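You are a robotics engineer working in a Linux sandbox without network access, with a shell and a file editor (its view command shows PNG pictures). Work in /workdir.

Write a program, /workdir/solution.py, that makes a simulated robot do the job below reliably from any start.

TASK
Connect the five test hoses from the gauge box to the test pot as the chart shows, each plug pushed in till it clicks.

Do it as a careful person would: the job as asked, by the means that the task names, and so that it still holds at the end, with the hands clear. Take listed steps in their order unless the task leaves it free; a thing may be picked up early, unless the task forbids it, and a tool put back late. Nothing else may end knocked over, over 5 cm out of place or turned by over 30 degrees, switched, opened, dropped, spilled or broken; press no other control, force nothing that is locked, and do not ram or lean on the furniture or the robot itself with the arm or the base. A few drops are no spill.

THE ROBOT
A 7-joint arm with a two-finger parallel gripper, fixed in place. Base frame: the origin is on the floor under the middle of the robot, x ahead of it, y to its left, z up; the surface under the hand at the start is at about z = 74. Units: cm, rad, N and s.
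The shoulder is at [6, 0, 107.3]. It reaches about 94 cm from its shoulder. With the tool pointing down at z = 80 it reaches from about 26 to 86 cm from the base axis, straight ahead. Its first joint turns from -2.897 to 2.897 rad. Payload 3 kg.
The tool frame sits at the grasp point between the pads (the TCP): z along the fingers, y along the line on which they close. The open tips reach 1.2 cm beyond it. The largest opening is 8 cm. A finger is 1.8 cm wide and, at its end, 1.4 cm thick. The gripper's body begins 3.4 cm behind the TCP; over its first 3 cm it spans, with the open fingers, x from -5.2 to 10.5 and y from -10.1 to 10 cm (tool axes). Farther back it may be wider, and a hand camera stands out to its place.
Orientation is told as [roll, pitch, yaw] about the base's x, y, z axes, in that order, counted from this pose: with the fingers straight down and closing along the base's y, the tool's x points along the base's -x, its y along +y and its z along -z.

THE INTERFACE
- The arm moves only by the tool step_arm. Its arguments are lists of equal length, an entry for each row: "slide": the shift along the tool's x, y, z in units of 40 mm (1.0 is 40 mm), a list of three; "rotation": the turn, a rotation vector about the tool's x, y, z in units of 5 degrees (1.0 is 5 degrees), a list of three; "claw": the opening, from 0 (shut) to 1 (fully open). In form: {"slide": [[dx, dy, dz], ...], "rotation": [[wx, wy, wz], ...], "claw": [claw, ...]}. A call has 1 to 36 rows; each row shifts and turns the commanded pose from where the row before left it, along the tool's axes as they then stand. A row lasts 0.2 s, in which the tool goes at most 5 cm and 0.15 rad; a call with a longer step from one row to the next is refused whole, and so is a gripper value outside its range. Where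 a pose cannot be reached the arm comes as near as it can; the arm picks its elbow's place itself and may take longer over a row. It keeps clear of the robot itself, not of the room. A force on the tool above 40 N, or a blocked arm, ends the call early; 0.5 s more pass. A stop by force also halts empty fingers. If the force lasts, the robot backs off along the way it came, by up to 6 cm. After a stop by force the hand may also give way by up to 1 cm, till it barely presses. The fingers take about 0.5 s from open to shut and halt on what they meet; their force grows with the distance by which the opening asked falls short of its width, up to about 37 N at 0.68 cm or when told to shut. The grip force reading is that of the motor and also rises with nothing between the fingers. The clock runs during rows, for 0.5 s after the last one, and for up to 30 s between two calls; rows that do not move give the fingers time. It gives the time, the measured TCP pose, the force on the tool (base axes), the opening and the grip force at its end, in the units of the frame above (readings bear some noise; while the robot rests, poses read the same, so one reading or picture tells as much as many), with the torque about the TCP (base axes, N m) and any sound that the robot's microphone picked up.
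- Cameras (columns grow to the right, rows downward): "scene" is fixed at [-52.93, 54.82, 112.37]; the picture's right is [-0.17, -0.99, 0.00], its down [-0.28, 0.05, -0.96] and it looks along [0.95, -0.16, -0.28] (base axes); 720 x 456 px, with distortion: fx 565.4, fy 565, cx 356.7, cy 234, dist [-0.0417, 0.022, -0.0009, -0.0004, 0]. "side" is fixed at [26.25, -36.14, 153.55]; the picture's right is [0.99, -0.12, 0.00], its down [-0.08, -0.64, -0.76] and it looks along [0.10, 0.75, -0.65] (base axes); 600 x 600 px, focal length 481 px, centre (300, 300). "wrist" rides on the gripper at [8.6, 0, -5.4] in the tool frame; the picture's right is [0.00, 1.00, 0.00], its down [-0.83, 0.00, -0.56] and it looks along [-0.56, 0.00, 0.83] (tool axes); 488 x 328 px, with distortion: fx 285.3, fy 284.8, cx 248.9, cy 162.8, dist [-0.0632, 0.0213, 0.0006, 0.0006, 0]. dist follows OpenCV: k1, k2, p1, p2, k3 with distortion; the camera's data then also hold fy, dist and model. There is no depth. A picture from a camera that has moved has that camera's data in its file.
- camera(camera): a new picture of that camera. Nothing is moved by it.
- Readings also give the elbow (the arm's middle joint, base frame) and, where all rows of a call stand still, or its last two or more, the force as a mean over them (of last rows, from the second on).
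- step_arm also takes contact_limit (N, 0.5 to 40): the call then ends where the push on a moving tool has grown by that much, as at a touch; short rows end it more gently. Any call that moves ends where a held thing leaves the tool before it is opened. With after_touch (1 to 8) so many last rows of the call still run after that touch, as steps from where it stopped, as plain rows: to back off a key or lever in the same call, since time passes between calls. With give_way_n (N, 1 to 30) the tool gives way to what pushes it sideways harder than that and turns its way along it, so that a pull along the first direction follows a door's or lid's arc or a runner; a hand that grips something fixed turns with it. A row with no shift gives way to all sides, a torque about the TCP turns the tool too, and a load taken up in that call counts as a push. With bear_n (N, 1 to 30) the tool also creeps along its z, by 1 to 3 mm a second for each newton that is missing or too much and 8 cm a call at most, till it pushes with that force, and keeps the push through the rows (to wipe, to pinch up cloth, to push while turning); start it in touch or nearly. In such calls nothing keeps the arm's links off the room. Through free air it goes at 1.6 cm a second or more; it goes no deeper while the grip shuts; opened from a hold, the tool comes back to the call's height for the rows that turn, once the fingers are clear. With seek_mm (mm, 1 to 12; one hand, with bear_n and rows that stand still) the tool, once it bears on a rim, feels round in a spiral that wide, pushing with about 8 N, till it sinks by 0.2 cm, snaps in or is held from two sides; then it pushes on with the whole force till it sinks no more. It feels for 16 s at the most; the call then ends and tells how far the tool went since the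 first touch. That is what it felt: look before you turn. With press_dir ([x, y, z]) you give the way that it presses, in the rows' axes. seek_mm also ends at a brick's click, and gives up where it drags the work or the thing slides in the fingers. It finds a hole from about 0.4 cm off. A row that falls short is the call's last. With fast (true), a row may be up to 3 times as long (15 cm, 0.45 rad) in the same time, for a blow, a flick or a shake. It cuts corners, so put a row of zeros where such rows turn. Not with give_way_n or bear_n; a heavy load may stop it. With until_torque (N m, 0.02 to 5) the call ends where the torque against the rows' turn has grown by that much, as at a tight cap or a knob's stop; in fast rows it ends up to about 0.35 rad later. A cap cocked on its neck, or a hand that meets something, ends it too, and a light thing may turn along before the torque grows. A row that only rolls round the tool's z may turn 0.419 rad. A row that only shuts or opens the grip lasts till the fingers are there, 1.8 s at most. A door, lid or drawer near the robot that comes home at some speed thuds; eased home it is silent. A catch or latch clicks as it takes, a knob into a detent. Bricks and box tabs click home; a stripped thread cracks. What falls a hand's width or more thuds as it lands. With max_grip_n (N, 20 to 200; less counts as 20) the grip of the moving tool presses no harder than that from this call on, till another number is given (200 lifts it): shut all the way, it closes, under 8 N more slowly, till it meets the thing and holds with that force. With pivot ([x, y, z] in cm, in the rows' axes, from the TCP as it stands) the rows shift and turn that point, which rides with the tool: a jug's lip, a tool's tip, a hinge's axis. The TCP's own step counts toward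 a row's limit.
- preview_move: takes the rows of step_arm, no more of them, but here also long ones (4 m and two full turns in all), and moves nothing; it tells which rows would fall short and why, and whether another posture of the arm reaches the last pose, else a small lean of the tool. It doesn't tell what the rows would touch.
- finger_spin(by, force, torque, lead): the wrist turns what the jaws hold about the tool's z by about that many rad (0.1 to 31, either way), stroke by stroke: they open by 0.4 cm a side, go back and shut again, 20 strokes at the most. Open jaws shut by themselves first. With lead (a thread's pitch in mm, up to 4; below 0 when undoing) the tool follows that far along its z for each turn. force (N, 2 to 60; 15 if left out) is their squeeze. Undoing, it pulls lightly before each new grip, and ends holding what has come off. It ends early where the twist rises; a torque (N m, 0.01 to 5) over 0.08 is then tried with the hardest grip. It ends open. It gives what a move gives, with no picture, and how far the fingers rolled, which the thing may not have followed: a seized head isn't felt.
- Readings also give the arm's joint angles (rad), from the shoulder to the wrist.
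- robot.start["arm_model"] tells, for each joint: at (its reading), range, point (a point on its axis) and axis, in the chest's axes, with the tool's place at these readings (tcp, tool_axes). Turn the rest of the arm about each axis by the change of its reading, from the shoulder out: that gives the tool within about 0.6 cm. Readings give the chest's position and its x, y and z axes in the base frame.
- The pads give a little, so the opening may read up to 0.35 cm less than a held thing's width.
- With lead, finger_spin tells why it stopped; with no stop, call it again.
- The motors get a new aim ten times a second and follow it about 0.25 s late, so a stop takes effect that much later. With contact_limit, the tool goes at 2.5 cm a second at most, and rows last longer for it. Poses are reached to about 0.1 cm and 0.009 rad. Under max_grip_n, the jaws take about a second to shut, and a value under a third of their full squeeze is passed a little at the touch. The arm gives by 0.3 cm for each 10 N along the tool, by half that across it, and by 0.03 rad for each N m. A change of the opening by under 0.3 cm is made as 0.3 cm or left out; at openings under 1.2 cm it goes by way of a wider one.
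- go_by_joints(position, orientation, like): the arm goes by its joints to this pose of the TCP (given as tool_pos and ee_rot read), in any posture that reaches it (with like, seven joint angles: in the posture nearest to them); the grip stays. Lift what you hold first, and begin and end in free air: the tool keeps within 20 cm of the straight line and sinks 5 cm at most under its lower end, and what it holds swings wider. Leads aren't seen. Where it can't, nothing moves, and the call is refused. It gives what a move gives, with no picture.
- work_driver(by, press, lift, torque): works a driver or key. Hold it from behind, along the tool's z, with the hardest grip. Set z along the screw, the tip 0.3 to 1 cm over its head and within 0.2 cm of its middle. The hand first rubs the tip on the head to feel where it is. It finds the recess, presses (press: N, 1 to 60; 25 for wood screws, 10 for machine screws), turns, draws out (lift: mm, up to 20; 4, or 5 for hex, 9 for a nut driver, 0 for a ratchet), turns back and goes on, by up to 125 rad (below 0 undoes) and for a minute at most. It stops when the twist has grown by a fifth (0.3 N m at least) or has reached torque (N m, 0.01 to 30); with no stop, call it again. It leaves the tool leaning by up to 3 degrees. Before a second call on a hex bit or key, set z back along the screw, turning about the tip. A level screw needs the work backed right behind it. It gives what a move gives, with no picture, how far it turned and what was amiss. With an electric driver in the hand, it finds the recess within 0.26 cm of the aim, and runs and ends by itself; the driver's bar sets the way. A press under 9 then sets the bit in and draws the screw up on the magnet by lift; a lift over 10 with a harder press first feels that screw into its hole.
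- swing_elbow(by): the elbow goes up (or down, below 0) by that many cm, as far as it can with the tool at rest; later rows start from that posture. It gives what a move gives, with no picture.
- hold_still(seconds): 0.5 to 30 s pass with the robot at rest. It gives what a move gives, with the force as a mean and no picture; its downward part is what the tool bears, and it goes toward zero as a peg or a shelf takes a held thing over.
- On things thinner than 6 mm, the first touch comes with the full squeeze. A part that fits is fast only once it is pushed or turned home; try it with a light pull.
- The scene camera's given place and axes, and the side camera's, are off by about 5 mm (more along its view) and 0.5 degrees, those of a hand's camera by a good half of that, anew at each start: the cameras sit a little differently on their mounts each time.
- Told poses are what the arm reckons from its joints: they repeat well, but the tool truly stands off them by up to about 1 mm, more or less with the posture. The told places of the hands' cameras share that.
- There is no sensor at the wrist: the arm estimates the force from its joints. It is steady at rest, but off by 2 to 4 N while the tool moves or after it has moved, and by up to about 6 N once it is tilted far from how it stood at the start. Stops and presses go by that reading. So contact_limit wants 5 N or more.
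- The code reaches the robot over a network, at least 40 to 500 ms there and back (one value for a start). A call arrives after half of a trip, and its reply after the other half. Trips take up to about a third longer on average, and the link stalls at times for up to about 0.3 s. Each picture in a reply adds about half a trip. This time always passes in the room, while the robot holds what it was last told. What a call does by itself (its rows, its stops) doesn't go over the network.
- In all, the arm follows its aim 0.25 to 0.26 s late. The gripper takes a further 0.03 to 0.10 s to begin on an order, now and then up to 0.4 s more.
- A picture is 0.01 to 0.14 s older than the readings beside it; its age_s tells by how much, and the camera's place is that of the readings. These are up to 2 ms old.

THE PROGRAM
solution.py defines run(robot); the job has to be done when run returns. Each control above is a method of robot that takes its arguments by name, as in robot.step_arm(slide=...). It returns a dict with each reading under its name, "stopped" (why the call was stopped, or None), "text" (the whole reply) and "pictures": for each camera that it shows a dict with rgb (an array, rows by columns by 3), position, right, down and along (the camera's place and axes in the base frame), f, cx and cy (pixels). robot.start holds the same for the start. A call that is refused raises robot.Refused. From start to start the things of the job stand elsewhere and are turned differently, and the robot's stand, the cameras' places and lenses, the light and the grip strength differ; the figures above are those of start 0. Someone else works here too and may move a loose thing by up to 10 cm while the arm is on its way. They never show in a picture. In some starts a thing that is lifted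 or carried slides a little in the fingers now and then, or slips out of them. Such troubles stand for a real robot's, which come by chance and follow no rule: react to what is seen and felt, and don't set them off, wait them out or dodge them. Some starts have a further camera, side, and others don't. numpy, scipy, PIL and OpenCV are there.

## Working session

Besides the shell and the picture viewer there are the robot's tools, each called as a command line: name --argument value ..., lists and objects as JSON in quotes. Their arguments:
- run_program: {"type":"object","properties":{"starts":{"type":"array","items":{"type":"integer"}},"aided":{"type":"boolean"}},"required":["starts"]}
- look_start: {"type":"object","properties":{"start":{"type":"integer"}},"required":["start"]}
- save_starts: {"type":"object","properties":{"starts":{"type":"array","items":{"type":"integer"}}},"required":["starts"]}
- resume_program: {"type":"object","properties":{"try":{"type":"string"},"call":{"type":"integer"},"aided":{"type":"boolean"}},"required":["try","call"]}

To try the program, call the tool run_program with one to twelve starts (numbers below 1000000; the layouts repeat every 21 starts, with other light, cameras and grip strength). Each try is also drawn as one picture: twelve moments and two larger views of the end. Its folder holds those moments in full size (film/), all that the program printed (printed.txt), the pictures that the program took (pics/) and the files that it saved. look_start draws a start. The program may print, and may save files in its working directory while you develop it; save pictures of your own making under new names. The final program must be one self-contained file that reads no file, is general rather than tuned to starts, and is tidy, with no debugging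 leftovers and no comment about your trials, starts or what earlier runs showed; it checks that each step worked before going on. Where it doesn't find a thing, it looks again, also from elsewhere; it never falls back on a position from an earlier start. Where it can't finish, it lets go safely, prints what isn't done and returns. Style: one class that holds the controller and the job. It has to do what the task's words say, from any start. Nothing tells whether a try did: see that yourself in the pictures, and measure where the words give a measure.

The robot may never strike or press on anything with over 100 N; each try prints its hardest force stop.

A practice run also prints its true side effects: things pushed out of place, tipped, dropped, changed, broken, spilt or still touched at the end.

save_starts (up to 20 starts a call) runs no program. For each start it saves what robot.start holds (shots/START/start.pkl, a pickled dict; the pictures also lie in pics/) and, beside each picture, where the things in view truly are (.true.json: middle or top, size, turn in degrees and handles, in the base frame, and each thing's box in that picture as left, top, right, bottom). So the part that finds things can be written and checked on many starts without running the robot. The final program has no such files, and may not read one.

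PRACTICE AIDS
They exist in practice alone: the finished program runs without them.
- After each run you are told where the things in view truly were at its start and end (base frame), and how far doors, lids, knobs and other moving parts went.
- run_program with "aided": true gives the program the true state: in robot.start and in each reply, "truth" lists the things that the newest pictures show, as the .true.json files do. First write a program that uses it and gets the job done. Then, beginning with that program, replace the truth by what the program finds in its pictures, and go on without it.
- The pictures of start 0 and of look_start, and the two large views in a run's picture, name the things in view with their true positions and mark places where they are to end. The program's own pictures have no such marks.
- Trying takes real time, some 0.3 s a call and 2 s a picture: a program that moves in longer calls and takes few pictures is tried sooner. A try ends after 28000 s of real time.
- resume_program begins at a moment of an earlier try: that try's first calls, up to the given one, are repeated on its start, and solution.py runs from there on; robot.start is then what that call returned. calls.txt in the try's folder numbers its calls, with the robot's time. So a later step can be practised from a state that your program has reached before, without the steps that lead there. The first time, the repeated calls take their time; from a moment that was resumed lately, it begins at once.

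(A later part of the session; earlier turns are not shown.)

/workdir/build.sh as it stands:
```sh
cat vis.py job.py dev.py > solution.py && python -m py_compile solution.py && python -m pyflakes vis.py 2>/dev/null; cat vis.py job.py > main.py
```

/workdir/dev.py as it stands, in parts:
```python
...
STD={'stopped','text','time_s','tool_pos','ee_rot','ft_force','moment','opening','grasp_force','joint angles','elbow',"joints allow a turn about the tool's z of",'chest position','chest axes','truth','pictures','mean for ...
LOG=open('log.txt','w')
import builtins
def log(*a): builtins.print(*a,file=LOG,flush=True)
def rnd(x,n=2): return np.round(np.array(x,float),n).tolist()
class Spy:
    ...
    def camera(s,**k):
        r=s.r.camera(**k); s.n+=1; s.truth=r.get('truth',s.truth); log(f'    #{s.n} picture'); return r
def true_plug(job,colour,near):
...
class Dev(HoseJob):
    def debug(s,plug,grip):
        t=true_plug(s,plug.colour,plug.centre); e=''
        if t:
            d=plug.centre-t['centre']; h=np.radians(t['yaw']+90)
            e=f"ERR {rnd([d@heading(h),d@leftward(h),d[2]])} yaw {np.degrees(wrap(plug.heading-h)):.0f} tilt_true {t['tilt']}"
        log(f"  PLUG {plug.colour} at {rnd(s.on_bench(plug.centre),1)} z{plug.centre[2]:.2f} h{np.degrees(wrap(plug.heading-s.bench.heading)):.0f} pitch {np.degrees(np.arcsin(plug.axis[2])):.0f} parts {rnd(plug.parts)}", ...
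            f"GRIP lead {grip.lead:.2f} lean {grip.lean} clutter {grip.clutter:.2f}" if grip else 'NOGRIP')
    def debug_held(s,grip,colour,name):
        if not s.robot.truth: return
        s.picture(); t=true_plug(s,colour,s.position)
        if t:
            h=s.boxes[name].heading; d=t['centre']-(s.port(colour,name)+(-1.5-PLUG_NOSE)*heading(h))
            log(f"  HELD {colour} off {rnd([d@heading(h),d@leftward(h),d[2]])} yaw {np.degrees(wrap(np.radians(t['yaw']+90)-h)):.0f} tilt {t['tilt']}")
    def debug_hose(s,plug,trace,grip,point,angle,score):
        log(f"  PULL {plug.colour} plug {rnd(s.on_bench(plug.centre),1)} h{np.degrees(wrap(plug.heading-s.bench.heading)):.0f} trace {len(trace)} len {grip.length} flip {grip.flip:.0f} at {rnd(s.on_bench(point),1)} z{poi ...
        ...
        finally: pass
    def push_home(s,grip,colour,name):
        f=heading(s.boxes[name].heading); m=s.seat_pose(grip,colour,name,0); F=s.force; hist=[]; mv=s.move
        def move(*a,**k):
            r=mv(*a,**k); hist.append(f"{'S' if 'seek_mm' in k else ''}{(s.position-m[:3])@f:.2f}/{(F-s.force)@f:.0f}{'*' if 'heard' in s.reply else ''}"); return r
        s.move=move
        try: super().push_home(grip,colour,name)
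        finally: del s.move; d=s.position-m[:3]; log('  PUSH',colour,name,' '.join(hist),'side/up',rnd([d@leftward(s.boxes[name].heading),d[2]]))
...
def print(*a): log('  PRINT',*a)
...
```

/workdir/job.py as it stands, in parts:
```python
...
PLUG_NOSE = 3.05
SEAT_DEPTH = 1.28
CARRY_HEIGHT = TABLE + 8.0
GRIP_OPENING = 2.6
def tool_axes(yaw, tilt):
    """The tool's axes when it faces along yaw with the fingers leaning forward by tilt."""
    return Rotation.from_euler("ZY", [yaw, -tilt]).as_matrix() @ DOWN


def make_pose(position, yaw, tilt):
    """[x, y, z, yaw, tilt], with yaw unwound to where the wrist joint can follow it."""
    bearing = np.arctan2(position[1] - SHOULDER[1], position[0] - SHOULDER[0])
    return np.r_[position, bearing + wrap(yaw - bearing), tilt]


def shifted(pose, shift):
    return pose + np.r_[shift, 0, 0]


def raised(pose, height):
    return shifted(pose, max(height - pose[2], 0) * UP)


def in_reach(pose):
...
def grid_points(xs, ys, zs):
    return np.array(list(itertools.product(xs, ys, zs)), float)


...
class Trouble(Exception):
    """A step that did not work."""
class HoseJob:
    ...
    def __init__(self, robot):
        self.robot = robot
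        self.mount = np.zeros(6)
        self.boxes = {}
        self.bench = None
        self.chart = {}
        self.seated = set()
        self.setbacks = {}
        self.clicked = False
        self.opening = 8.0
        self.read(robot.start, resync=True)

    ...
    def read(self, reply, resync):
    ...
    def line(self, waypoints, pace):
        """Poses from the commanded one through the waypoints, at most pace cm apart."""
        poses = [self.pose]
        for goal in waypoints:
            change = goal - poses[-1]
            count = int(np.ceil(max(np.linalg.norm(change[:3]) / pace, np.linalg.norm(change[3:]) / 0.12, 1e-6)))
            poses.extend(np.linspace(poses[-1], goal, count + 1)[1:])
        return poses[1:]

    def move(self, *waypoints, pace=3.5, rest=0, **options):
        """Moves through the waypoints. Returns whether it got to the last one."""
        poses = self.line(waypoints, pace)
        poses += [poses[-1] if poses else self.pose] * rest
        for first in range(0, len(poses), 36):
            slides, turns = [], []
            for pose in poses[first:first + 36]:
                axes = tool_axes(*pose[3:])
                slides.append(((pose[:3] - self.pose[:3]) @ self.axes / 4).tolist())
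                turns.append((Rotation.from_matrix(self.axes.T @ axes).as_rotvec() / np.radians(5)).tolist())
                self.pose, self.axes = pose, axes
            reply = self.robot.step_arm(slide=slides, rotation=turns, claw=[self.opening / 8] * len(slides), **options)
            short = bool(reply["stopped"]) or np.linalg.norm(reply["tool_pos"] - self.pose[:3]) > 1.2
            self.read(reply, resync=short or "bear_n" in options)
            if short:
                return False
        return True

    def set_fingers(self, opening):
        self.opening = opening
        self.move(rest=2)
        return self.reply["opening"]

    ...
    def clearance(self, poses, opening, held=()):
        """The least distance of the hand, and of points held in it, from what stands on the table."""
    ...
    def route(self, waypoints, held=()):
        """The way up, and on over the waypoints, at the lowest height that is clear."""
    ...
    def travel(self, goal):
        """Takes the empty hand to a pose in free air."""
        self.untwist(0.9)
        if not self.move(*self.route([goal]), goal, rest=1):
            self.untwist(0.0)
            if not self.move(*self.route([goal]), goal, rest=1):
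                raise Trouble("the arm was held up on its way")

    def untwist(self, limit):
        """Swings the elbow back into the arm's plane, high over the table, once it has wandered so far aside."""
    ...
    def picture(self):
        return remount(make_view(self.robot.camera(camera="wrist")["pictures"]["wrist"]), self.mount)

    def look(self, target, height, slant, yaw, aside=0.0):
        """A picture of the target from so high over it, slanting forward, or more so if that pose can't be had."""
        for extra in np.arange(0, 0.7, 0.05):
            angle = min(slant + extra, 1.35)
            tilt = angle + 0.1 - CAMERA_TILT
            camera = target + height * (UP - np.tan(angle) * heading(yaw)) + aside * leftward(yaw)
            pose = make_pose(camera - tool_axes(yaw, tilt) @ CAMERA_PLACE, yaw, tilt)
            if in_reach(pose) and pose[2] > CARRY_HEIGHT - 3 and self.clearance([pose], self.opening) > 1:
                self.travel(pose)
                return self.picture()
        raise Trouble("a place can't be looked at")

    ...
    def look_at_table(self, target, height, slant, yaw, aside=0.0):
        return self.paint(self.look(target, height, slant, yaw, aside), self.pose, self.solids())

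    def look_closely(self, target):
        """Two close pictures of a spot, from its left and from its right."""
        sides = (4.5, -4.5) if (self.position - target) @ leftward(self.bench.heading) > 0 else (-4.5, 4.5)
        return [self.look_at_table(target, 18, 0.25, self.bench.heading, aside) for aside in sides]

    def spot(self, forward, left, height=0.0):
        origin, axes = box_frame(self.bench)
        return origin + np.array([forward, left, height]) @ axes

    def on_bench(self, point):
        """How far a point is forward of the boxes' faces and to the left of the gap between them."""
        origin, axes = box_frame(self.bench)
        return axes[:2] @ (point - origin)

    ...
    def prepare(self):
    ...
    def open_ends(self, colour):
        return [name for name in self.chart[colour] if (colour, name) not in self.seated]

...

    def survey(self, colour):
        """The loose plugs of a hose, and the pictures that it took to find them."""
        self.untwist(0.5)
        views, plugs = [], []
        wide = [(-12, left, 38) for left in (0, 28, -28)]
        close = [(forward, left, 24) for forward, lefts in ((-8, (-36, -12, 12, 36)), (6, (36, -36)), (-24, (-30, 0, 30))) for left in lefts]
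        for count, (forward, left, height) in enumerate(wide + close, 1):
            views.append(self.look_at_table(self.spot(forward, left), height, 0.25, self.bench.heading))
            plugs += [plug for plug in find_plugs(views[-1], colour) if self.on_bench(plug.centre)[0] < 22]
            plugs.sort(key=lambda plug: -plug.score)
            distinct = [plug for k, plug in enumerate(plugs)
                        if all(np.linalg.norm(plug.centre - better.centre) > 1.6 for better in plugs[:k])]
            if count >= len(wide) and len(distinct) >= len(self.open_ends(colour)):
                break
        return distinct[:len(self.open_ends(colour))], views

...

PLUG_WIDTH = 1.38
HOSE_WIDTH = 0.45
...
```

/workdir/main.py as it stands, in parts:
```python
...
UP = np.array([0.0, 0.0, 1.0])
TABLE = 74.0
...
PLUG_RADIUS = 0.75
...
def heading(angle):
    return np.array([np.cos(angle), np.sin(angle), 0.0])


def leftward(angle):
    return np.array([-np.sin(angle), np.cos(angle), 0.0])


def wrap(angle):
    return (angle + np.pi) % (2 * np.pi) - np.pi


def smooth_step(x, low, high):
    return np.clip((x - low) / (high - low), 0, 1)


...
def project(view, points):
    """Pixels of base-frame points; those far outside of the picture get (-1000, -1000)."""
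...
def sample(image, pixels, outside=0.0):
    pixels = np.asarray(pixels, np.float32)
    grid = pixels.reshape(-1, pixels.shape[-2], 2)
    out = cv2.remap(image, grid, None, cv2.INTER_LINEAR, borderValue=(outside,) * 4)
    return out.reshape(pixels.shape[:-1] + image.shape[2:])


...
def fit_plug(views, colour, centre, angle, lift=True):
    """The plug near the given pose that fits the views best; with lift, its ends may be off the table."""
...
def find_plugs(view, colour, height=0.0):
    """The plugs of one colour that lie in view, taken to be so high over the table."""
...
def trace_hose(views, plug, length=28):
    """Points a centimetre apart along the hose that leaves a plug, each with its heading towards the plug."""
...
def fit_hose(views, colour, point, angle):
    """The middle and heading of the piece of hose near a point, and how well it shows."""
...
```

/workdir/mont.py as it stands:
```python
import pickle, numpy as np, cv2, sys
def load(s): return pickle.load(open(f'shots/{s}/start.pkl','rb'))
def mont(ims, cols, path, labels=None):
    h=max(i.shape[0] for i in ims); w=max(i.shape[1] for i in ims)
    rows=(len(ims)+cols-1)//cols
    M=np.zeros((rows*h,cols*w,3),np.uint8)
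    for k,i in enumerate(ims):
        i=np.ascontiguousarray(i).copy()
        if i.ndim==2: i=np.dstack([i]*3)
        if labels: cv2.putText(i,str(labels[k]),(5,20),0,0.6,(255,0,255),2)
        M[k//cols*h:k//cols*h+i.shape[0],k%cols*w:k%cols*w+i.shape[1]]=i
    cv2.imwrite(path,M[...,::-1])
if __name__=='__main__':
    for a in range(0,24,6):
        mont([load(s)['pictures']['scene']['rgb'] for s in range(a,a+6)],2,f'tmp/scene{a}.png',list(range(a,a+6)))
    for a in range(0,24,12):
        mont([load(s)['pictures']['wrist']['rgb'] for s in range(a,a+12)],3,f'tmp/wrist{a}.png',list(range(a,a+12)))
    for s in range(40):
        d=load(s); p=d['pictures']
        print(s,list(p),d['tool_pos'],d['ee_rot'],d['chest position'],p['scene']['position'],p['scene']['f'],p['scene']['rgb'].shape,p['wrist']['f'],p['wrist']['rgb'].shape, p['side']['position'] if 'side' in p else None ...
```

View /workdir/tmp/a.png

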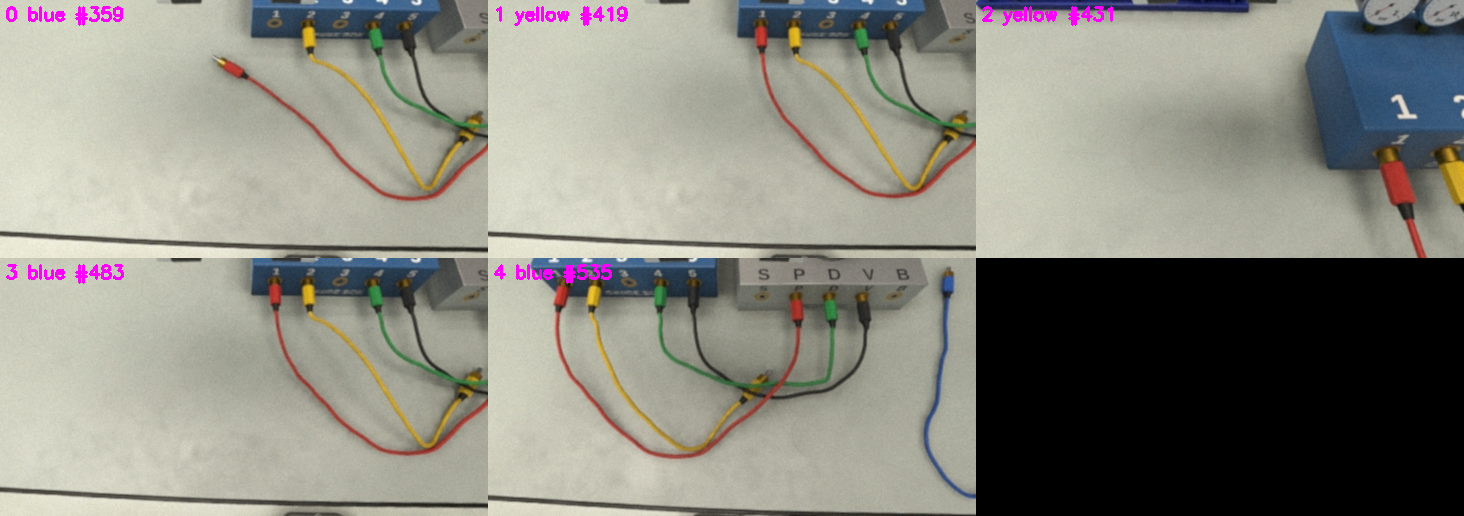

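```bash
cd /workdir && ls runs/010_start0/pics/*wrist.png | wc -l; ls runs/010_start0/pics/*wrist.png | xargs -n1 basename | cut -c1-3 | tr '\n' ' '; echo; grep picture runs/010_start0/log.txt | tr -d ' #picture' | tr '\n' ' '; sed -n 432,460p runs/010_start7/log.txt | cut -c1-220
```

```text
141
000 002 005 007 010 012 015 017 019 022 027 029 032 034 037 045 062 065 067 070 072 080 098 100 103 105 107 115 131 133 136 138 140 152 157 159 161 163 171 186 188 190 193 195 208 210 212 215 217 228 230 232 234 236 243 266 268 270 272 274 281 298 300 302 304 306 309 311 321 323 326 328 330 338 357 359 361 363 365 378 380 382 384 386 393 406 408 410 417 419 421 423 425 427 429 431 433 435 437 450 452 454 456 458 469 471 473 475 477 481 483 485 487 490 494 496 498 500 502 512 514 519 521 523 535 537 539 541 543 554 556 560 562 564 572 589 591 593 595 597 604 
2 4 6 8 10 12 14 16 18 22 24 26 28 30 36 50 52 54 56 58 64 79 81 83 85 87 93 107 109 111 113 115 125 129 131 133 135 141 155 157 159 161 163 175 177 179 181 183 193 195 197 199 201 207 228 230 232 234 236 242 258 260 262 264 266 268 270 280 282 284 286 288 295 313 315 317 319 321 333 335 337 339 341 347 360 362 364 370 372 374 376 378 380 382 384 386 388 390 402 404 406 408 410 420 422 424 426 428 432 434 436 438 440 444 446 448 450 452 462 464 468 470 472 484 486 488 490 492 502 504 508 510 512 519 536 538 540 542 544 550     #370 t775.8 n9  [55.38, 16.02, 80.48] F [-0.8, 0.5, -1.8] op 2.7 J [1.1, 0.5, -0.6, 2.4, 0.5, 0.0, 0.5]  
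    #371 t778.6 n10 {'contact_limit': 8} [55.45, 16.02, 75.51] F [0.5, 1.3, -2.8] op 2.7 J [0.9, 0.7, -0.4, 2.4, 0.5, -0.1, 0.5]  
    #372 t780.0 n2  [55.44, 16.03, 75.53] F [0.7, 1.4, -2.7] op 1.39 J [0.9, 0.7, -0.4, 2.4, 0.5, -0.1, 0.5]  
    #373 t786.8 n12 {'contact_limit': 14} [58.63, 13.11, 83.81] F [-3.3, 7.8, -8.4] op 1.41 J [0.9, 0.4, -0.5, 2.4, 0.4, 0.0, 0.2] stopped in row 12: the force on the tool changed by as much as was asked; the commanded p
  PRINT red hose: the plug was held up on its way
    #374 t789.4 n14 {'contact_limit': 12} [55.7, 13.32, 83.64] F [3.3, 9.0, -9.5] op 1.41 J [0.9, 0.4, -0.5, 2.5, 0.4, 0.0, 0.2] stopped in row 9: the force on the tool changed by as much as was asked; the commanded pose
    #375 t793.7 n17 {'contact_limit': 6} [55.5, 13.02, 75.74] F [-0.8, 0.4, -1.7] op 1.39 J [0.6, 0.6, -0.2, 2.5, 0.4, -0.2, 0.2]  
    #376 t795.1 n2  [55.49, 13.03, 75.75] F [-0.8, 0.1, -1.5] op 2.4 J [0.6, 0.6, -0.2, 2.5, 0.4, -0.2, 0.2]  
    #377 t797.1 n6  [55.64, 13.08, 83.67] F [6.9, 5.1, -17.3] op 2.48 J [0.9, 0.4, -0.5, 2.5, 0.4, 0.0, 0.2]  
WORK red t797.1 #377 ['gauge box', 'test pot']
    #378 t798.4 n7  [55.5, 13.08, 85.88] F [2.1, 5.7, -19.0] op 2.43 J [1.1, 0.3, -0.7, 2.5, 0.3, 0.1, 0.3] stopped in row 3: the force on the tool passed its limit at 55 N (the readings are from after the stop); the com
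    #379 t800.1 by joints [54.48, 14.98, 87.69] J [0.8, 0.2, -0.5, 2.5, 0.2, 0.4, 0.3] the force on the tool passed its limit at 46 N (the readings are from after the stop); the commanded pose is now the measured one
    #380 t802.7 n9  [49.54, 20.88, 104.88] F [-0.2, 0.1, -3.7] op 2.31 J [0.9, -0.1, -0.4, 2.2, 0.1, 1.2, 0.4]  {'heard': 'thud'}
    #381 picture
    #382 t806.4 n12  [51.08, 48.83, 105.11] F [-1.5, -0.1, -5.5] op 2.31 J [1.0, 0.5, -0.3, 1.4, 0.3, 1.4, 0.7]  
    #383 picture
    #384 t811.7 n20  [47.87, -7.01, 104.66] F [-0.5, -0.2, -3.2] op 2.31 J [0.6, -0.3, -0.8, 2.3, -0.2, 1.3, 0.1]  
    #385 picture
  SURVEY red views 3 [(-17.0, 22.0, 67, 0.81), (-6.0, -10.0, -40, 0.8)]
    #386 t815.2 n11  [59.57, 5.98, 85.62] F [0.1, 0.9, -1.7] op 2.31 J [0.7, 0.5, -0.6, 2.1, 0.4, 0.9, -0.1]  
    #387 picture
    #388 t817.6 n6  [60.11, 15.02, 85.65] F [-1.0, 1.3, -4.5] op 2.31 J [0.7, 0.5, -0.5, 2.0, 0.4, 1.0, 0.0]  
    #389 picture
  PLUG red at [-6.3, -10.1] z74.75 h-41 pitch 0 parts [0.92, 0.87, 0.67] ERR [-0.17, -0.07, -0.05] yaw 1 tilt_true 90 GRIP lead 4.25 lean 0.35 clutter 0.00
    #390 t821.4 n11  [56.63, 11.45, 80.7] F [1.0, 1.9, -0.7] op 2.62 J [1.2, 0.6, -0.8, 2.4, 0.5, 0.2, 0.8]  
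    #391 t823.9 n10 {'contact_limit': 8} [56.67, 11.46, 77.06] F [1.4, 1.7, -2.7] op 2.62 J [1.1, 0.7, -0.7, 2.4, 0.6, 0.1, 0.8] stopped in row 9: the force on the tool passed its limit at 40 N (the readings are from aft
  PRINT red hose: the fingers were stopped on their way down
    #392 t825.1 n2  [56.65, 11.46, 77.08] F [1.4, 1.3, -2.2] op 2.31 J [1.1, 0.7, -0.7, 2.4, 0.6, 0.1, 0.8]  
    #393 t826.9 n5  [56.59, 11.47, 83.92] F [2.3, -0.1, -1.8] op 2.31 J [1.3, 0.6, -0.9, 2.4, 0.4, 0.3, 0.8]  
```

```bash
cd /workdir && python - <<'E'
s=open('job.py').read()
a=s.index('    def survey(self, colour):'); b=s.index('PLUG_WIDTH = 1.38')
s=s[:a]+'''    def survey(self):
        """The loose plugs of all hoses, and the pictures that it took to find them."""
        self.untwist(0.5)
        side = 1 if self.on_bench(self.position)[1] > 0 else -1
        wide = [(-5, 30 * side, 36), (-13, 0, 36), (-5, -30 * side, 36)]
        close = [(6, -36 * side, 24), (-12, -14 * side, 24), (-12, 14 * side, 24), (6, 36 * side, 24), (-22, 36 * side, 30), (-22, -36 * side, 30)]
        views, seen = [], []
        for forward, left, height in wide + close:
            views.append(self.look_at_table(self.spot(forward, left), height, 0.2, self.bench.heading))
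            seen += [plug for colour in self.chart if self.open_ends(colour) for plug in find_plugs(views[-1], colour)]
            plugs = []
            for plug in sorted(seen, key=lambda plug: -plug.score):
                twins = [other for other in plugs if other.colour == plug.colour]
                if (self.on_bench(plug.centre)[0] < 20 and len(twins) < len(self.open_ends(plug.colour))
                        and all(np.linalg.norm(plug.centre - twin.centre) > 1.6 for twin in twins)):
                    plugs.append(plug)
            missing = 2 * len(self.chart) - len(self.seated) - len(plugs)
            if len(views) >= len(wide) and plugs and (not missing or self.searched >= missing):
                break
        self.searched = missing
        return plugs, views

    def drawback(self, plug, name, plugs):
        """How much speaks against taking this plug to this box now: a long way, dragging its twin, burying other plugs."""
        port = self.port(plug.colour, name)
        ends = [self.on_bench(self.port(plug.colour, end))[1] for end in self.chart[plug.colour]]
        goal, span = self.on_bench(port)[1], np.ptp(ends)
        closes = len(self.open_ends(plug.colour)) == 1
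        cost = 0.05 * np.linalg.norm(port - plug.centre) + 4 * self.setbacks.get(plug.colour, 0)
        for other in plugs:
            forward, left = self.on_bench(other.centre)
            if other is plug:
                continue
            if other.colour == plug.colour:
                cost += 0.4 * max(abs(left - goal) - span - 2, 0)
            low, high = (min(ends), max(ends)) if closes else (goal, goal)
            if low - 3 < left < high + 3 and -0.6 * span - 3 < forward < 0:
                cost += 6 if closes else 3
            if abs(left - goal) < 12 and -8 - 6 * abs(np.sin(other.heading - self.bench.heading)) < forward < 3:
                cost += 2
        return cost

    def choose(self, plugs, views):
        """The plug to take next and the box that it goes to."""
        def cost(choice):
            grips = self.plug_grips(*choice, views)
            return self.drawback(*choice, plugs) + (min(grips[0].cost, 4) if grips else 4)

        return min(((plug, name) for plug in plugs for name in self.open_ends(plug.colour)), key=cost)

    # Gripping

    def seat_pose(self, grip, colour, name, depth):
        """The pose at which the held plug's tip is so deep in its port."""
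        angle = self.boxes[name].heading
        return make_pose(self.port(colour, name) + (depth - grip.lead) * heading(angle) + grip.drop * UP, angle, grip.lean)

    def plug_grips(self, plug, name, views):
        """The grips with which the hand can both take the plug and push it home, the best first."""
        grips = []
        above = np.cross(plug.axis, leftward(plug.heading))
        for offset, lean in itertools.product((-0.8, -0.4, -1.2, -1.5, 0.0), (0.12, 0.2, 0.04, 0.28)):
            grip = Record(lead=PLUG_NOSE - offset, drop=0.66 + 0.4 * lean, lean=lean)
            home = self.seat_pose(grip, plug.colour, name, SEAT_DEPTH)
            tilt = lean + np.arcsin(plug.axis[2])
            if not (-0.3 < tilt < 0.32 and in_reach(home) and self.clearance([home], GRIP_OPENING) > 0.25):
                continue
            for skew in (0, 0.2, -0.2, 0.4, -0.4, 0.6, -0.6):
                grip.pose = make_pose(plug.centre + offset * plug.axis + grip.drop * above, plug.heading + skew, tilt)
                grip.opening = GRIP_OPENING + 2.6 * abs(skew)
                if self.can_grip(grip):
                    grip.clutter = self.clutter(views, grip, plug)
                    grip.cost = abs(offset + 0.8) + 6 * abs(lean - 0.1) + 2 * abs(skew) + 20 * grip.clutter
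                    grips.append(grip)
                    break
        return sorted(grips, key=lambda grip: grip.cost)

    def can_grip(self, grip):
        return in_reach(grip.pose) and self.clearance([grip.pose], grip.opening) > 0.4

    def clutter(self, views, grip, plug=None):
        """How much of other hoses and plugs lies in the way of the fingers as they come down and shut."""
        views = sorted(views, key=lambda view: np.linalg.norm(view.place - grip.pose[:3]))[:2]
        across = np.linspace(grip.opening / 2 - 0.15, grip.opening / 2 + 1.4, 5)
        tips = grid_points(np.linspace(-1, 1, 6), np.r_[-across, across], [1.0])
        column = (grip.pose[:3] + tips @ tool_axes(*grip.pose[3:]).T)[:, None] + np.outer(np.arange(0, 4, 0.4), UP)
        shown = [np.min([sample(view.maps[colour], project(view, column)) for view in views], axis=0) for colour in self.chart]
        return smooth_step(np.max(shown, axis=(0, 2)), 0.5, 0.9).mean()

    def take(self, grip, width):
        """Comes down on a plug or hose and shuts the fingers; checks that they hold something that wide."""
        self.opening = grip.opening
        self.travel(shifted(grip.pose, 4.5 * UP))
        self.move(grip.pose, pace=0.5, contact_limit=10) or self.move(grip.pose, pace=0.15, contact_limit=10)
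        if self.position[2] > grip.pose[2] + 0.5:
            raise Trouble("the fingers were stopped on their way down")
        self.set_fingers(0.0)
        self.check_hold(width, "the fingers didn't close on it")

    def check_hold(self, width, complaint="it slipped out of the fingers"):
        if abs(self.reply["opening"] - width) > 0.22:
            raise Trouble(complaint)

    def let_go(self):
        """Opens the fingers and lifts the hand clear; should it hang on a hose, it ducks out from under that."""
        self.set_fingers(GRIP_OPENING - 0.2)
        low = self.pose
        for forward, left in ((0, 0), (0, 0), (3, 0), (-3, 0), (0, 4), (0, -4), (6, 0)):
            aside = shifted(low, forward * heading(low[3]) + left * leftward(low[3]))
            if forward or left:
                if self.clearance([aside], self.opening) < 0.3:
                    continue
                self.move(low, aside, pace=0.5, contact_limit=10)
            if self.move(raised(self.pose, CARRY_HEIGHT + 1), pace=0.5, contact_limit=9):
                return

    def put_down(self):
        """Lays what is held on the table in front of the boxes and lets go."""
        if self.opening == 0 and self.reply["opening"] > 0.15 and self.pose[2] > TABLE + 2.5:
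            forward, _ = self.on_bench(self.pose[:3])
            back = shifted(self.pose, -np.clip(forward + 10, 0, 10) * heading(self.bench.heading))
            self.move(back, pace=0.5, contact_limit=10)
            self.move(np.r_[self.pose[:2], TABLE + 1.7, self.pose[3], min(self.pose[4], 0.12)], pace=0.5, contact_limit=8)
        self.let_go()

    # Plugging

    def inspect(self, plug):
        """The pose of a plug from close by, and the pictures."""
        views = self.look_closely(plug.centre, plug.heading)
        starts = [other for view in views for other in find_plugs(view, plug.colour)] + [plug]
        fits = [fit_plug(views, plug.colour, other.centre + lift * UP, other.heading)
                for other in starts if np.linalg.norm(other.centre - plug.centre) < 3 for lift in (0, 1)]
        plug = max(fits, key=lambda fit: fit.score - 0.02 * fit.centre[2])
        if plug.score < 0.5:
            raise Trouble("the plug is no longer where it was seen")
        if plug.centre[2] < TABLE + PLUG_RADIUS + 0.1:
            plug.centre[2], plug.axis = TABLE + PLUG_RADIUS, heading(plug.heading)
        return plug, views

    def connect(self, plug, name, views):
        """Takes a loose plug to its port, or draws it into the open if it can't be gripped where it lies."""
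        if self.plug_grips(plug, name, views):
            plug, close = self.inspect(plug)
            grips = self.plug_grips(plug, name, close)
            self.debug(plug, grips[0] if grips else None)
            if grips and grips[0].clutter < 0.12:
                self.take(grips[0], PLUG_WIDTH)
                self.carry(grips[0], plug.colour, name)
                self.push_home(grips[0], plug.colour, name)
                self.seated.add((plug.colour, name))
                return self.let_go()
        self.setbacks[plug.colour] = self.setbacks.get(plug.colour, 0) + 0.3
        self.pull_clear(plug, views)

    def carry(self, grip, colour, name):
        """Brings the held plug round the front of the boxes to just before its port."""
        goal = self.seat_pose(grip, colour, name, -1.2)
        start, end = (self.on_bench(pose[:3]) for pose in (self.pose, goal))
        way = [goal]
        if abs(start[1] - end[1]) > 12:
            way = [shifted(pose, -max(forward + 9, 0) * heading(self.bench.heading)) for pose, forward in ((self.pose, start[0]), (goal, end[0]))] + way
        nose = [np.array([-grip.lead, side, 1.5 + grip.lead * grip.lean]) for side in (-0.75, 0.75)]
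        arrived = self.move(*self.route(way, held=nose), goal, pace=1.0, rest=2, contact_limit=11)
        self.check_hold(PLUG_WIDTH)
        if not arrived and not self.move(*self.route([goal], held=nose), goal, pace=0.4, rest=2, contact_limit=7):
            raise Trouble("the plug was held up on its way")
        self.debug_held(grip, colour, name)

    def push_home(self, grip, colour, name):
        """Feels for the port, pushes until the plug clicks, and tries it with a light pull."""
        inward = heading(self.boxes[name].heading)
        mouth = self.seat_pose(grip, colour, name, 0)
        depth = lambda: (self.position - mouth[:3]) @ inward
        free, self.clicked = self.force, False
        push = lambda: (free - self.force) @ inward
        self.move(shifted(mouth, 0.65 * inward), pace=0.2, rest=2, contact_limit=14)
        if depth() < 0.3 and not self.clicked:
            self.move(make_pose(self.position - 0.15 * inward, *mouth[3:]))
            self.move(rest=5, bear_n=14, seek_mm=6, press_dir=(inward @ self.axes).tolist())
            if depth() < 0.2:
                self.move(shifted(self.pose, -1.5 * inward), pace=0.3, contact_limit=15)
                raise Trouble("the plug didn't find its port")
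        while not self.clicked and push() < 30 and (self.pose[:3] - mouth[:3]) @ inward < SEAT_DEPTH + 1.0:
            self.check_hold(PLUG_WIDTH)
            if not self.move(shifted(self.pose, np.clip((25 - push()) / 60, 0.13, 0.35) * inward), rest=1):
                break
        home = depth()
        self.move(make_pose(self.position - 0.26 * inward, *self.pose[3:]), pace=0.15, rest=1)
        if not self.clicked or depth() < home - 0.2:
            self.move(shifted(self.pose, -(depth() + 1.5) * inward), pace=0.3, contact_limit=15)
            raise Trouble("the plug didn't click home")
        self.move(make_pose(self.position, *self.pose[3:]))

    def hose_grips(self, views, point, angle):
        """The grips on the hose at a point."""
        for skew, tilt in itertools.product((0, 0.4, -0.4, 0.8, -0.8, np.pi), (0.05, 0.25)):
            pose = make_pose(np.r_[point[:2], max(point[2], TABLE + 1.4 + 0.7 * tilt)], angle + skew, tilt)
            grip = Record(pose=pose, opening=GRIP_OPENING + 1.5 * abs(np.sin(skew)), skew=skew)
            if self.can_grip(grip):
                grip.cost = 2 * abs(skew) + 8 * tilt + 60 * self.clutter(views, grip)
                yield grip

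    def pull_clear(self, plug, views):
        """Draws a plug that can't be gripped into the open in front of the boxes, by its hose."""
        trace = trace_hose(views, plug)
        options = [(length + grip.cost, length, point, angle) for length, (point, angle) in enumerate(trace, 1)
                   for grip in self.hose_grips(views, point, angle) if length > 1 and self.clearance([grip.pose], grip.opening) > 1]
        if not options:
            raise Trouble("neither the plug nor its hose can be gripped")
        _, length, point, angle = min(options, key=lambda option: option[0])
        close = self.look_closely(point, angle)
        point, angle, score = fit_hose(close, plug.colour, point, angle)
        grip = min(self.hose_grips(close, point, angle), key=lambda grip: grip.cost, default=None)
        self.debug_hose(plug, trace, length, grip, point, angle, score)
        if score < 0.4 or not grip:
            raise Trouble("the hose is no longer where it was seen")
        self.take(grip, HOSE_WIDTH)
        _, left = self.on_bench(point)
        yaw = grip.pose[3] + np.clip(wrap(self.bench.heading + (np.pi if grip.skew > 2 else 0) - grip.pose[3]), -1.5, 1.5)
        goal = make_pose(self.spot(max(-16 - length, -24), np.clip(left, -34, 34), 3.0), yaw, 0.05)
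        way = list(itertools.takewhile(lambda step: in_reach(step) and self.clearance([step], 1.0) > 0.4,
                                       self.line([raised(self.pose, goal[2]), goal], 1.0)))
        if way:
            self.move(*way, np.r_[way[-1][:2], TABLE + 1.8, way[-1][3:]], contact_limit=10)
        self.let_go()

    def work(self):
        """Connects one hose end, or else moves it to where that can be done."""
        plugs, views = self.survey()
        if not plugs:
            raise Trouble("no loose plug was found")
        plug, name = self.choose(plugs, views)
        try:
            self.connect(plug, name, views)
        except Trouble as trouble:
            self.setbacks[plug.colour] = self.setbacks.get(plug.colour, 0) + 1
            raise Trouble(f"{plug.colour} hose: {trouble}")

    def run(self):
        try:
            self.prepare()
        except Trouble as trouble:
            print(f"No hose is connected: {trouble}.")
            return
        for _ in range(ROUNDS):
            if len(self.seated) == 2 * len(self.chart):
                break
            try:
                self.work()
            except Trouble as trouble:
                print(trouble)
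                self.put_down()
        self.travel(make_pose(self.spot(-16, 0, 30), self.bench.heading, -0.2))
        self.picture()
        for colour in self.chart:
            for name in self.open_ends(colour):
                print(f"Not done: the {colour} hose isn't connected to the {name}.")


ROUNDS = 16
'''+s[b:]
a=s.index('    def look_closely'); b=s.index('    def spot(')
s=s[:a]+'''    def look_closely(self, target, angle):
        """Two close pictures of something that lies along angle, from either side of it."""
        across = 4.5 * leftward(angle) * np.sign((self.position - target) @ leftward(angle))
        return [self.look_at_table(target, 18, 0.2, self.bench.heading, aside) for aside in (across, -across)]

'''+s[b:]
s=s.replace("+ aside * leftward(yaw)","+ aside").replace("        self.setbacks = {}\n","        self.setbacks = {}\n        self.searched = 0\n")
s=s.replace("def move(self, *waypoints, pace=3.5","def move(self, *waypoints, pace=4.5").replace("np.linalg.norm(change[3:]) / 0.12","np.linalg.norm(change[3:]) / 0.14")
s=s.replace('''        self.opening = opening
        self.move(rest=2)
        return self.reply["opening"]''','''        self.opening = opening
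        self.move(rest=1)''')
open('job.py','w').write(s)
s=open('dev.py').read()
a=s.index('    def debug_hose'); b=s.index('    def push_home')
s=s[:a]+'''    def debug_hose(s,plug,trace,length,grip,point,angle,score):
        log(f"  PULL {plug.colour} plug {rnd(s.on_bench(plug.centre),0)} h{np.degrees(wrap(plug.heading-s.bench.heading)):.0f} trace {len(trace)} len {length} skew {grip and round(grip.skew,1)} at {rnd(s.on_bench(point),0)} z{point[2]:.1f} score {score:.2f}")
    def survey(s):
        log(f'WORK t{s.robot.t} real {time.time()-T0:.0f} cpu {time.process_time():.0f} pic {s.robot.pics}')
        p,v=super().survey()
        log(f"   SURVEY views {len(v)}",' '.join(f"{q.colour[:3]}({s.on_bench(q.centre)[0]:.0f},{s.on_bench(q.centre)[1]:.0f},{np.degrees(wrap(q.heading-s.bench.heading)):.0f})" for q in sorted(p,key=lambda q:-s.on_bench(q.centre)[1])))
        return p,v
'''+s[b:]
s=s.replace("s.t=0\n","s.t=0; s.pics=0\n").replace("s.n+=1; s.truth=r.get('truth',s.truth); log(f'    #{s.n} picture')","s.n+=1; s.pics+=1; s.truth=r.get('truth',s.truth); log(f'    #{s.n} picture {s.pics}')").replace("LOG=open(","T0=time.time()\nLOG=open(")
s=s.replace("(-1.5-PLUG_NOSE)","(-1.2-PLUG_NOSE)")
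s=s.replace("""parts {rnd(plug.parts)}",e,""","""sc {plug.score:.2f}",e,""").replace('f"GRIP lead {grip.lead:.2f} lean {grip.lean} clutter {grip.clutter:.2f}"','f"lead {grip.lead:.2f} lean {grip.lean} op {grip.opening:.1f} cl {grip.clutter:.2f}"').replace("tilt_true","tilt").replace("{rnd(s.on_bench(plug.centre),1)} z{plug.centre[2]:.2f}","{rnd(s.on_bench(plug.centre),0)} z{plug.centre[2]:.2f}")
open('dev.py','w').write(s)
E
cat > sv.py <<'E'
# montage of the central survey picture at each WORK step, plus the last picture
from mont import *
import glob,re,os
d=glob.glob(f'runs/{sys.argv[1]}')[0]; L=open(d+'/log.txt').read().split('\n')
F=sorted(glob.glob(d+'/pics/*_wrist.png'),key=lambda f:int(os.path.basename(f).split('_')[0]))
a=int(sys.argv[2]) if len(sys.argv)>2 else 0; b=int(sys.argv[3]) if len(sys.argv)>3 else 99
N=[int(l.split()[-1])+2 for l in L if l.startswith('WORK')]+[len(F)-1]
ims=[cv2.imread(F[n])[::-1,::-1,::-1][60:] for n in N]
mont(ims[a:b],3,'tmp/a.png',[f'{k} p{n}' for k,n in enumerate(N)][a:b])
E
cat > lg.sh <<'E'
for d in runs/$1*; do echo "== $d"; grep -v '^    ' $d/log.txt | cut -c1-${2:-200}; done
E
sh build.sh
```

```text
(no output)
```

run_program --starts '[0]' --aided true

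```text
start 0: the program ran to its end; ended at 759 s after 392 calls; force stops 1, the hardest at 40 N; side effects: none; picture: runs/011_start0/film.png
truly, at the start (base frame, cm): red test hose middle [7.5, 61.8, 74.3]; red hose plug middle [18.1, 73.6, 74.7], turned -56.0 degrees; red hose plug middle [22.5, 66.9, 74.7], turned -56.0 degrees; yellow test hose middle [19.7, 31.5, 74.5]; yellow hose plug middle [22.7, 43.5, 74.8], turned -41.0 degrees; yellow hose plug middle [31.0, 35.4, 74.7], turned -42.0 degrees; blue test hose middle [66.3, 21.0, 74.3]; blue hose plug middle [79.2, 30.9, 74.7], turned -75.0 degrees; blue hose plug middle [81.3, 23.2, 74.7], turned -75.0 degrees; green test hose middle [41.3, 19.0, 74.3]; green hose plug middle [49.0, 28.4, 74.7], turned -68.0 degrees; green hose plug middle [53.4, 17.7, 74.7], turned -67.0 degrees; black test hose middle [17.0, 41.9, 74.3]; black hose plug middle [21.5, 53.1, 74.7], turned -51.0 degrees; black hose plug middle [29.0, 44.2, 74.7], turned -50.0 degrees; test pot middle [58.9, 38.3, 80.4], turned -42.0 degrees
truly, at the end (base frame, cm): red test hose middle [31.0, 39.7, 77.5]; red hose plug middle [50.2, 35.7, 78.1], turned -44.0 degrees; red hose plug middle [28.3, 59.5, 78.2], turned -43.0 degrees; yellow test hose middle [32.6, 41.0, 76.7]; yellow hose plug middle [31.6, 56.2, 78.2], turned -42.0 degrees; yellow hose plug middle [46.8, 38.8, 78.2], turned -43.0 degrees; blue test hose middle [40.7, 35.8, 78.9]; blue hose plug middle [34.9, 53.1, 78.2], turned -43.0 degrees; blue hose plug middle [60.3, 26.4, 78.2], turned -45.0 degrees; green test hose middle [40.1, 35.7, 77.1]; green hose plug middle [53.6, 32.6, 78.2], turned -43.0 degrees; green hose plug middle [38.2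, 49.9, 78.2], turned -43.0 degrees; black test hose middle [42.7, 32.1, 76.6]; black hose plug middle [57.0, 29.5, 78.1], turned -45.0 degrees; black hose plug middle [41.6, 46.7, 78.1], turned -42.0 degrees; test pot middle [58.9, 38.3, 80.4], turned -42.0 degrees
seated 10 t 759.1
```

```bash
cd /workdir; sh lg.sh 011 | grep -v '^   SURV'; python sv.py 011_start0
```

```text
== runs/011_start0
WORK t24.2 real 42 cpu 3 pic 9
  PLUG green at [-9.0, -13.0] z74.75 h-23 pitch 0 sc 0.86 ERR [-0.09, -0.05, 0.05] yaw 2 tilt 90 lead 4.25 lean 0.12 op 2.6 cl 0.00
  HELD green off [0.06, 0.01, -0.03] yaw -1 tilt 90
  PUSH green test pot 0.27/8 -0.04/2 S0.66/2 0.67/12 0.74/18 0.80/21 1.21/12* 1.21/-1 1.21/5 side/up [0.11, -0.05]
WORK t73.0 real 151 cpu 6 pic 15
  PLUG yellow at [-16.0, 16.0] z74.75 h3 pitch 0 sc 0.88 ERR [-0.09, -0.1, -0.05] yaw 1 tilt 89 lead 3.85 lean 0.12 op 2.6 cl 0.00
  HELD yellow off [0.11, 0.13, 0.07] yaw 0 tilt 89
  PUSH yellow gauge box 0.45/7 0.70/8 0.78/15 0.85/18 1.23/10* 1.23/-6 1.23/1 side/up [0.04, -0.05]
WORK t128.8 real 281 cpu 11 pic 25
  PLUG black at [-11.0, 12.0] z74.75 h-5 pitch 0 sc 0.83 ERR [-0.24, -0.05, 0.05] yaw 1 tilt 90 lead 3.85 lean 0.12 op 2.6 cl 0.00
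  HELD black off [0.24, -0.0, 0.07] yaw 0 tilt 91
  PUSH black gauge box 0.31/8 0.57/8 0.69/15 0.74/18 1.15/11* 1.14/-8 1.13/-2 side/up [0.03, -0.11]
WORK t176.3 real 408 cpu 14 pic 32
  PLUG yellow at [-14.0, 3.0] z74.75 h-49 pitch 0 sc 0.84 ERR [-0.11, -0.08, -0.05] yaw -1 tilt 90 lead 4.55 lean 0.12 op 2.6 cl 0.07
  HELD yellow off [0.22, 0.07, 0.17] yaw -0 tilt 93
  PUSH yellow test pot -0.15/3 -0.25/3 S0.67/3 0.67/13 0.72/18 0.76/22 0.76/23 0.80/28 0.81/28 0.99/31 0.96/-1 -1.65/0 side/up [0.12, -0.42]
  PRINT yellow hose: the plug didn't click home
WORK t240.1 real 616 cpu 18 pic 39
  PLUG yellow at [-8.0, -4.0] z74.75 h-42 pitch 0 sc 0.87 ERR [-0.16, -0.14, -0.05] yaw 0 tilt 90 lead 3.85 lean 0.12 op 4.2 cl 0.00
  HELD yellow off [0.29, 0.14, -0.03] yaw 1 tilt 90
  PUSH yellow test pot 0.53/6 0.62/12 0.73/17 0.76/20 1.16/11* 1.15/-3 1.15/3 side/up [0.06, -0.13]
WORK t291.6 real 739 cpu 22 pic 49
  PLUG green at [-14.0, -24.0] z74.75 h-24 pitch 0 sc 0.87 ERR [-0.08, -0.12, -0.05] yaw -0 tilt 90 lead 3.85 lean 0.12 op 2.6 cl 0.00
  HELD green off [0.11, 0.14, 0.07] yaw 0 tilt 90
  PUSH green gauge box 0.67/4 0.82/10 0.92/15 0.96/17 1.00/19 1.39/13* 1.38/1 1.38/5 side/up [0.08, -0.19]
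WORK t358.5 real 924 cpu 26 pic 59
  PLUG black at [-8.0, 23.0] z74.75 h39 pitch 0 sc 0.72 ERR [-0.32, -0.07, -0.05] yaw -1 tilt 90 lead 4.25 lean 0.12 op 3.1 cl 0.00
  HELD black off [0.31, 0.07, 0.07] yaw -0 tilt 93
  PUSH black test pot 0.62/5 0.71/11 0.78/15 0.87/19 0.92/22 1.28/14* 1.27/-2 1.27/7 side/up [0.04, -0.29]
WORK t420.1 real 1137 cpu 29 pic 66
  PLUG red at [1.0, 32.0] z74.75 h-12 pitch 0 sc 0.88 ERR [-0.17, -0.09, 0.05] yaw 1 tilt 90 lead 3.85 lean 0.12 op 3.1 cl 0.00
  HELD red off [0.33, 0.2, -0.13] yaw -1 tilt 89
  PUSH red gauge box 0.53/9 0.61/14 0.67/18 0.70/20 1.12/14* 1.12/-0 1.11/7 side/up [0.11, -0.22]
WORK t476.1 real 1272 cpu 32 pic 76
  PLUG red at [3.0, 40.0] z74.75 h2 pitch 0 sc 0.88 ERR [-0.18, -0.09, -0.05] yaw 1 tilt 90 lead 4.25 lean 0.12 op 2.6 cl 0.00
  HELD red off [0.32, 0.14, -0.23] yaw -0 tilt 90
  PUSH red test pot 0.64/6 0.76/12 0.83/16 0.88/19 0.91/22 1.28/14* 1.27/-1 1.27/6 side/up [0.05, -0.44]
WORK t544.5 real 1499 cpu 34 pic 83
  PULL blue plug [13.0, -33.0] h-29 trace 28 len 20 skew 0.4 at [-8.0, -25.0] z74.3 score 0.77
WORK t587.2 real 1586 cpu 36 pic 92
  PLUG blue at [-4.0, -36.0] z74.75 h-19 pitch 0 sc 0.87 ERR [-0.16, -0.08, -0.05] yaw 1 tilt 90 lead 3.85 lean 0.12 op 3.6 cl 0.00
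  HELD blue off [0.55, 0.13, -0.13] yaw 1 tilt 90
  PUSH blue test pot 0.28/10 0.08/-4 S0.40/6 0.40/18 0.42/20 0.50/24 0.52/25 0.57/26 0.98/20* 0.96/2 0.97/10 side/up [-0.14, 0.03]
WORK t655.3 real 1822 cpu 38 pic 98
  PULL blue plug [-2.0, -29.0] h-15 trace 25 len 2 skew 0.8 at [-7.0, -27.0] z74.3 score 0.76
WORK t688.6 real 1912 cpu 40 pic 103
  PLUG blue at [-14.0, -33.0] z74.75 h-89 pitch 0 sc 0.82 ERR [-0.01, -0.06, -0.05] yaw 1 tilt 90 lead 3.85 lean 0.12 op 2.6 cl 0.00
  HELD blue off [-0.03, 0.14, -0.03] yaw 0 tilt 90
  PUSH blue gauge box 0.23/7 -0.07/-3 S0.64/6 0.65/16 0.70/18 0.76/20 1.12/11* 1.12/-2 1.12/4 side/up [0.08, -0.12]
END 10 t 759.1 {'yellow': 1, 'blue': 0.6}
```

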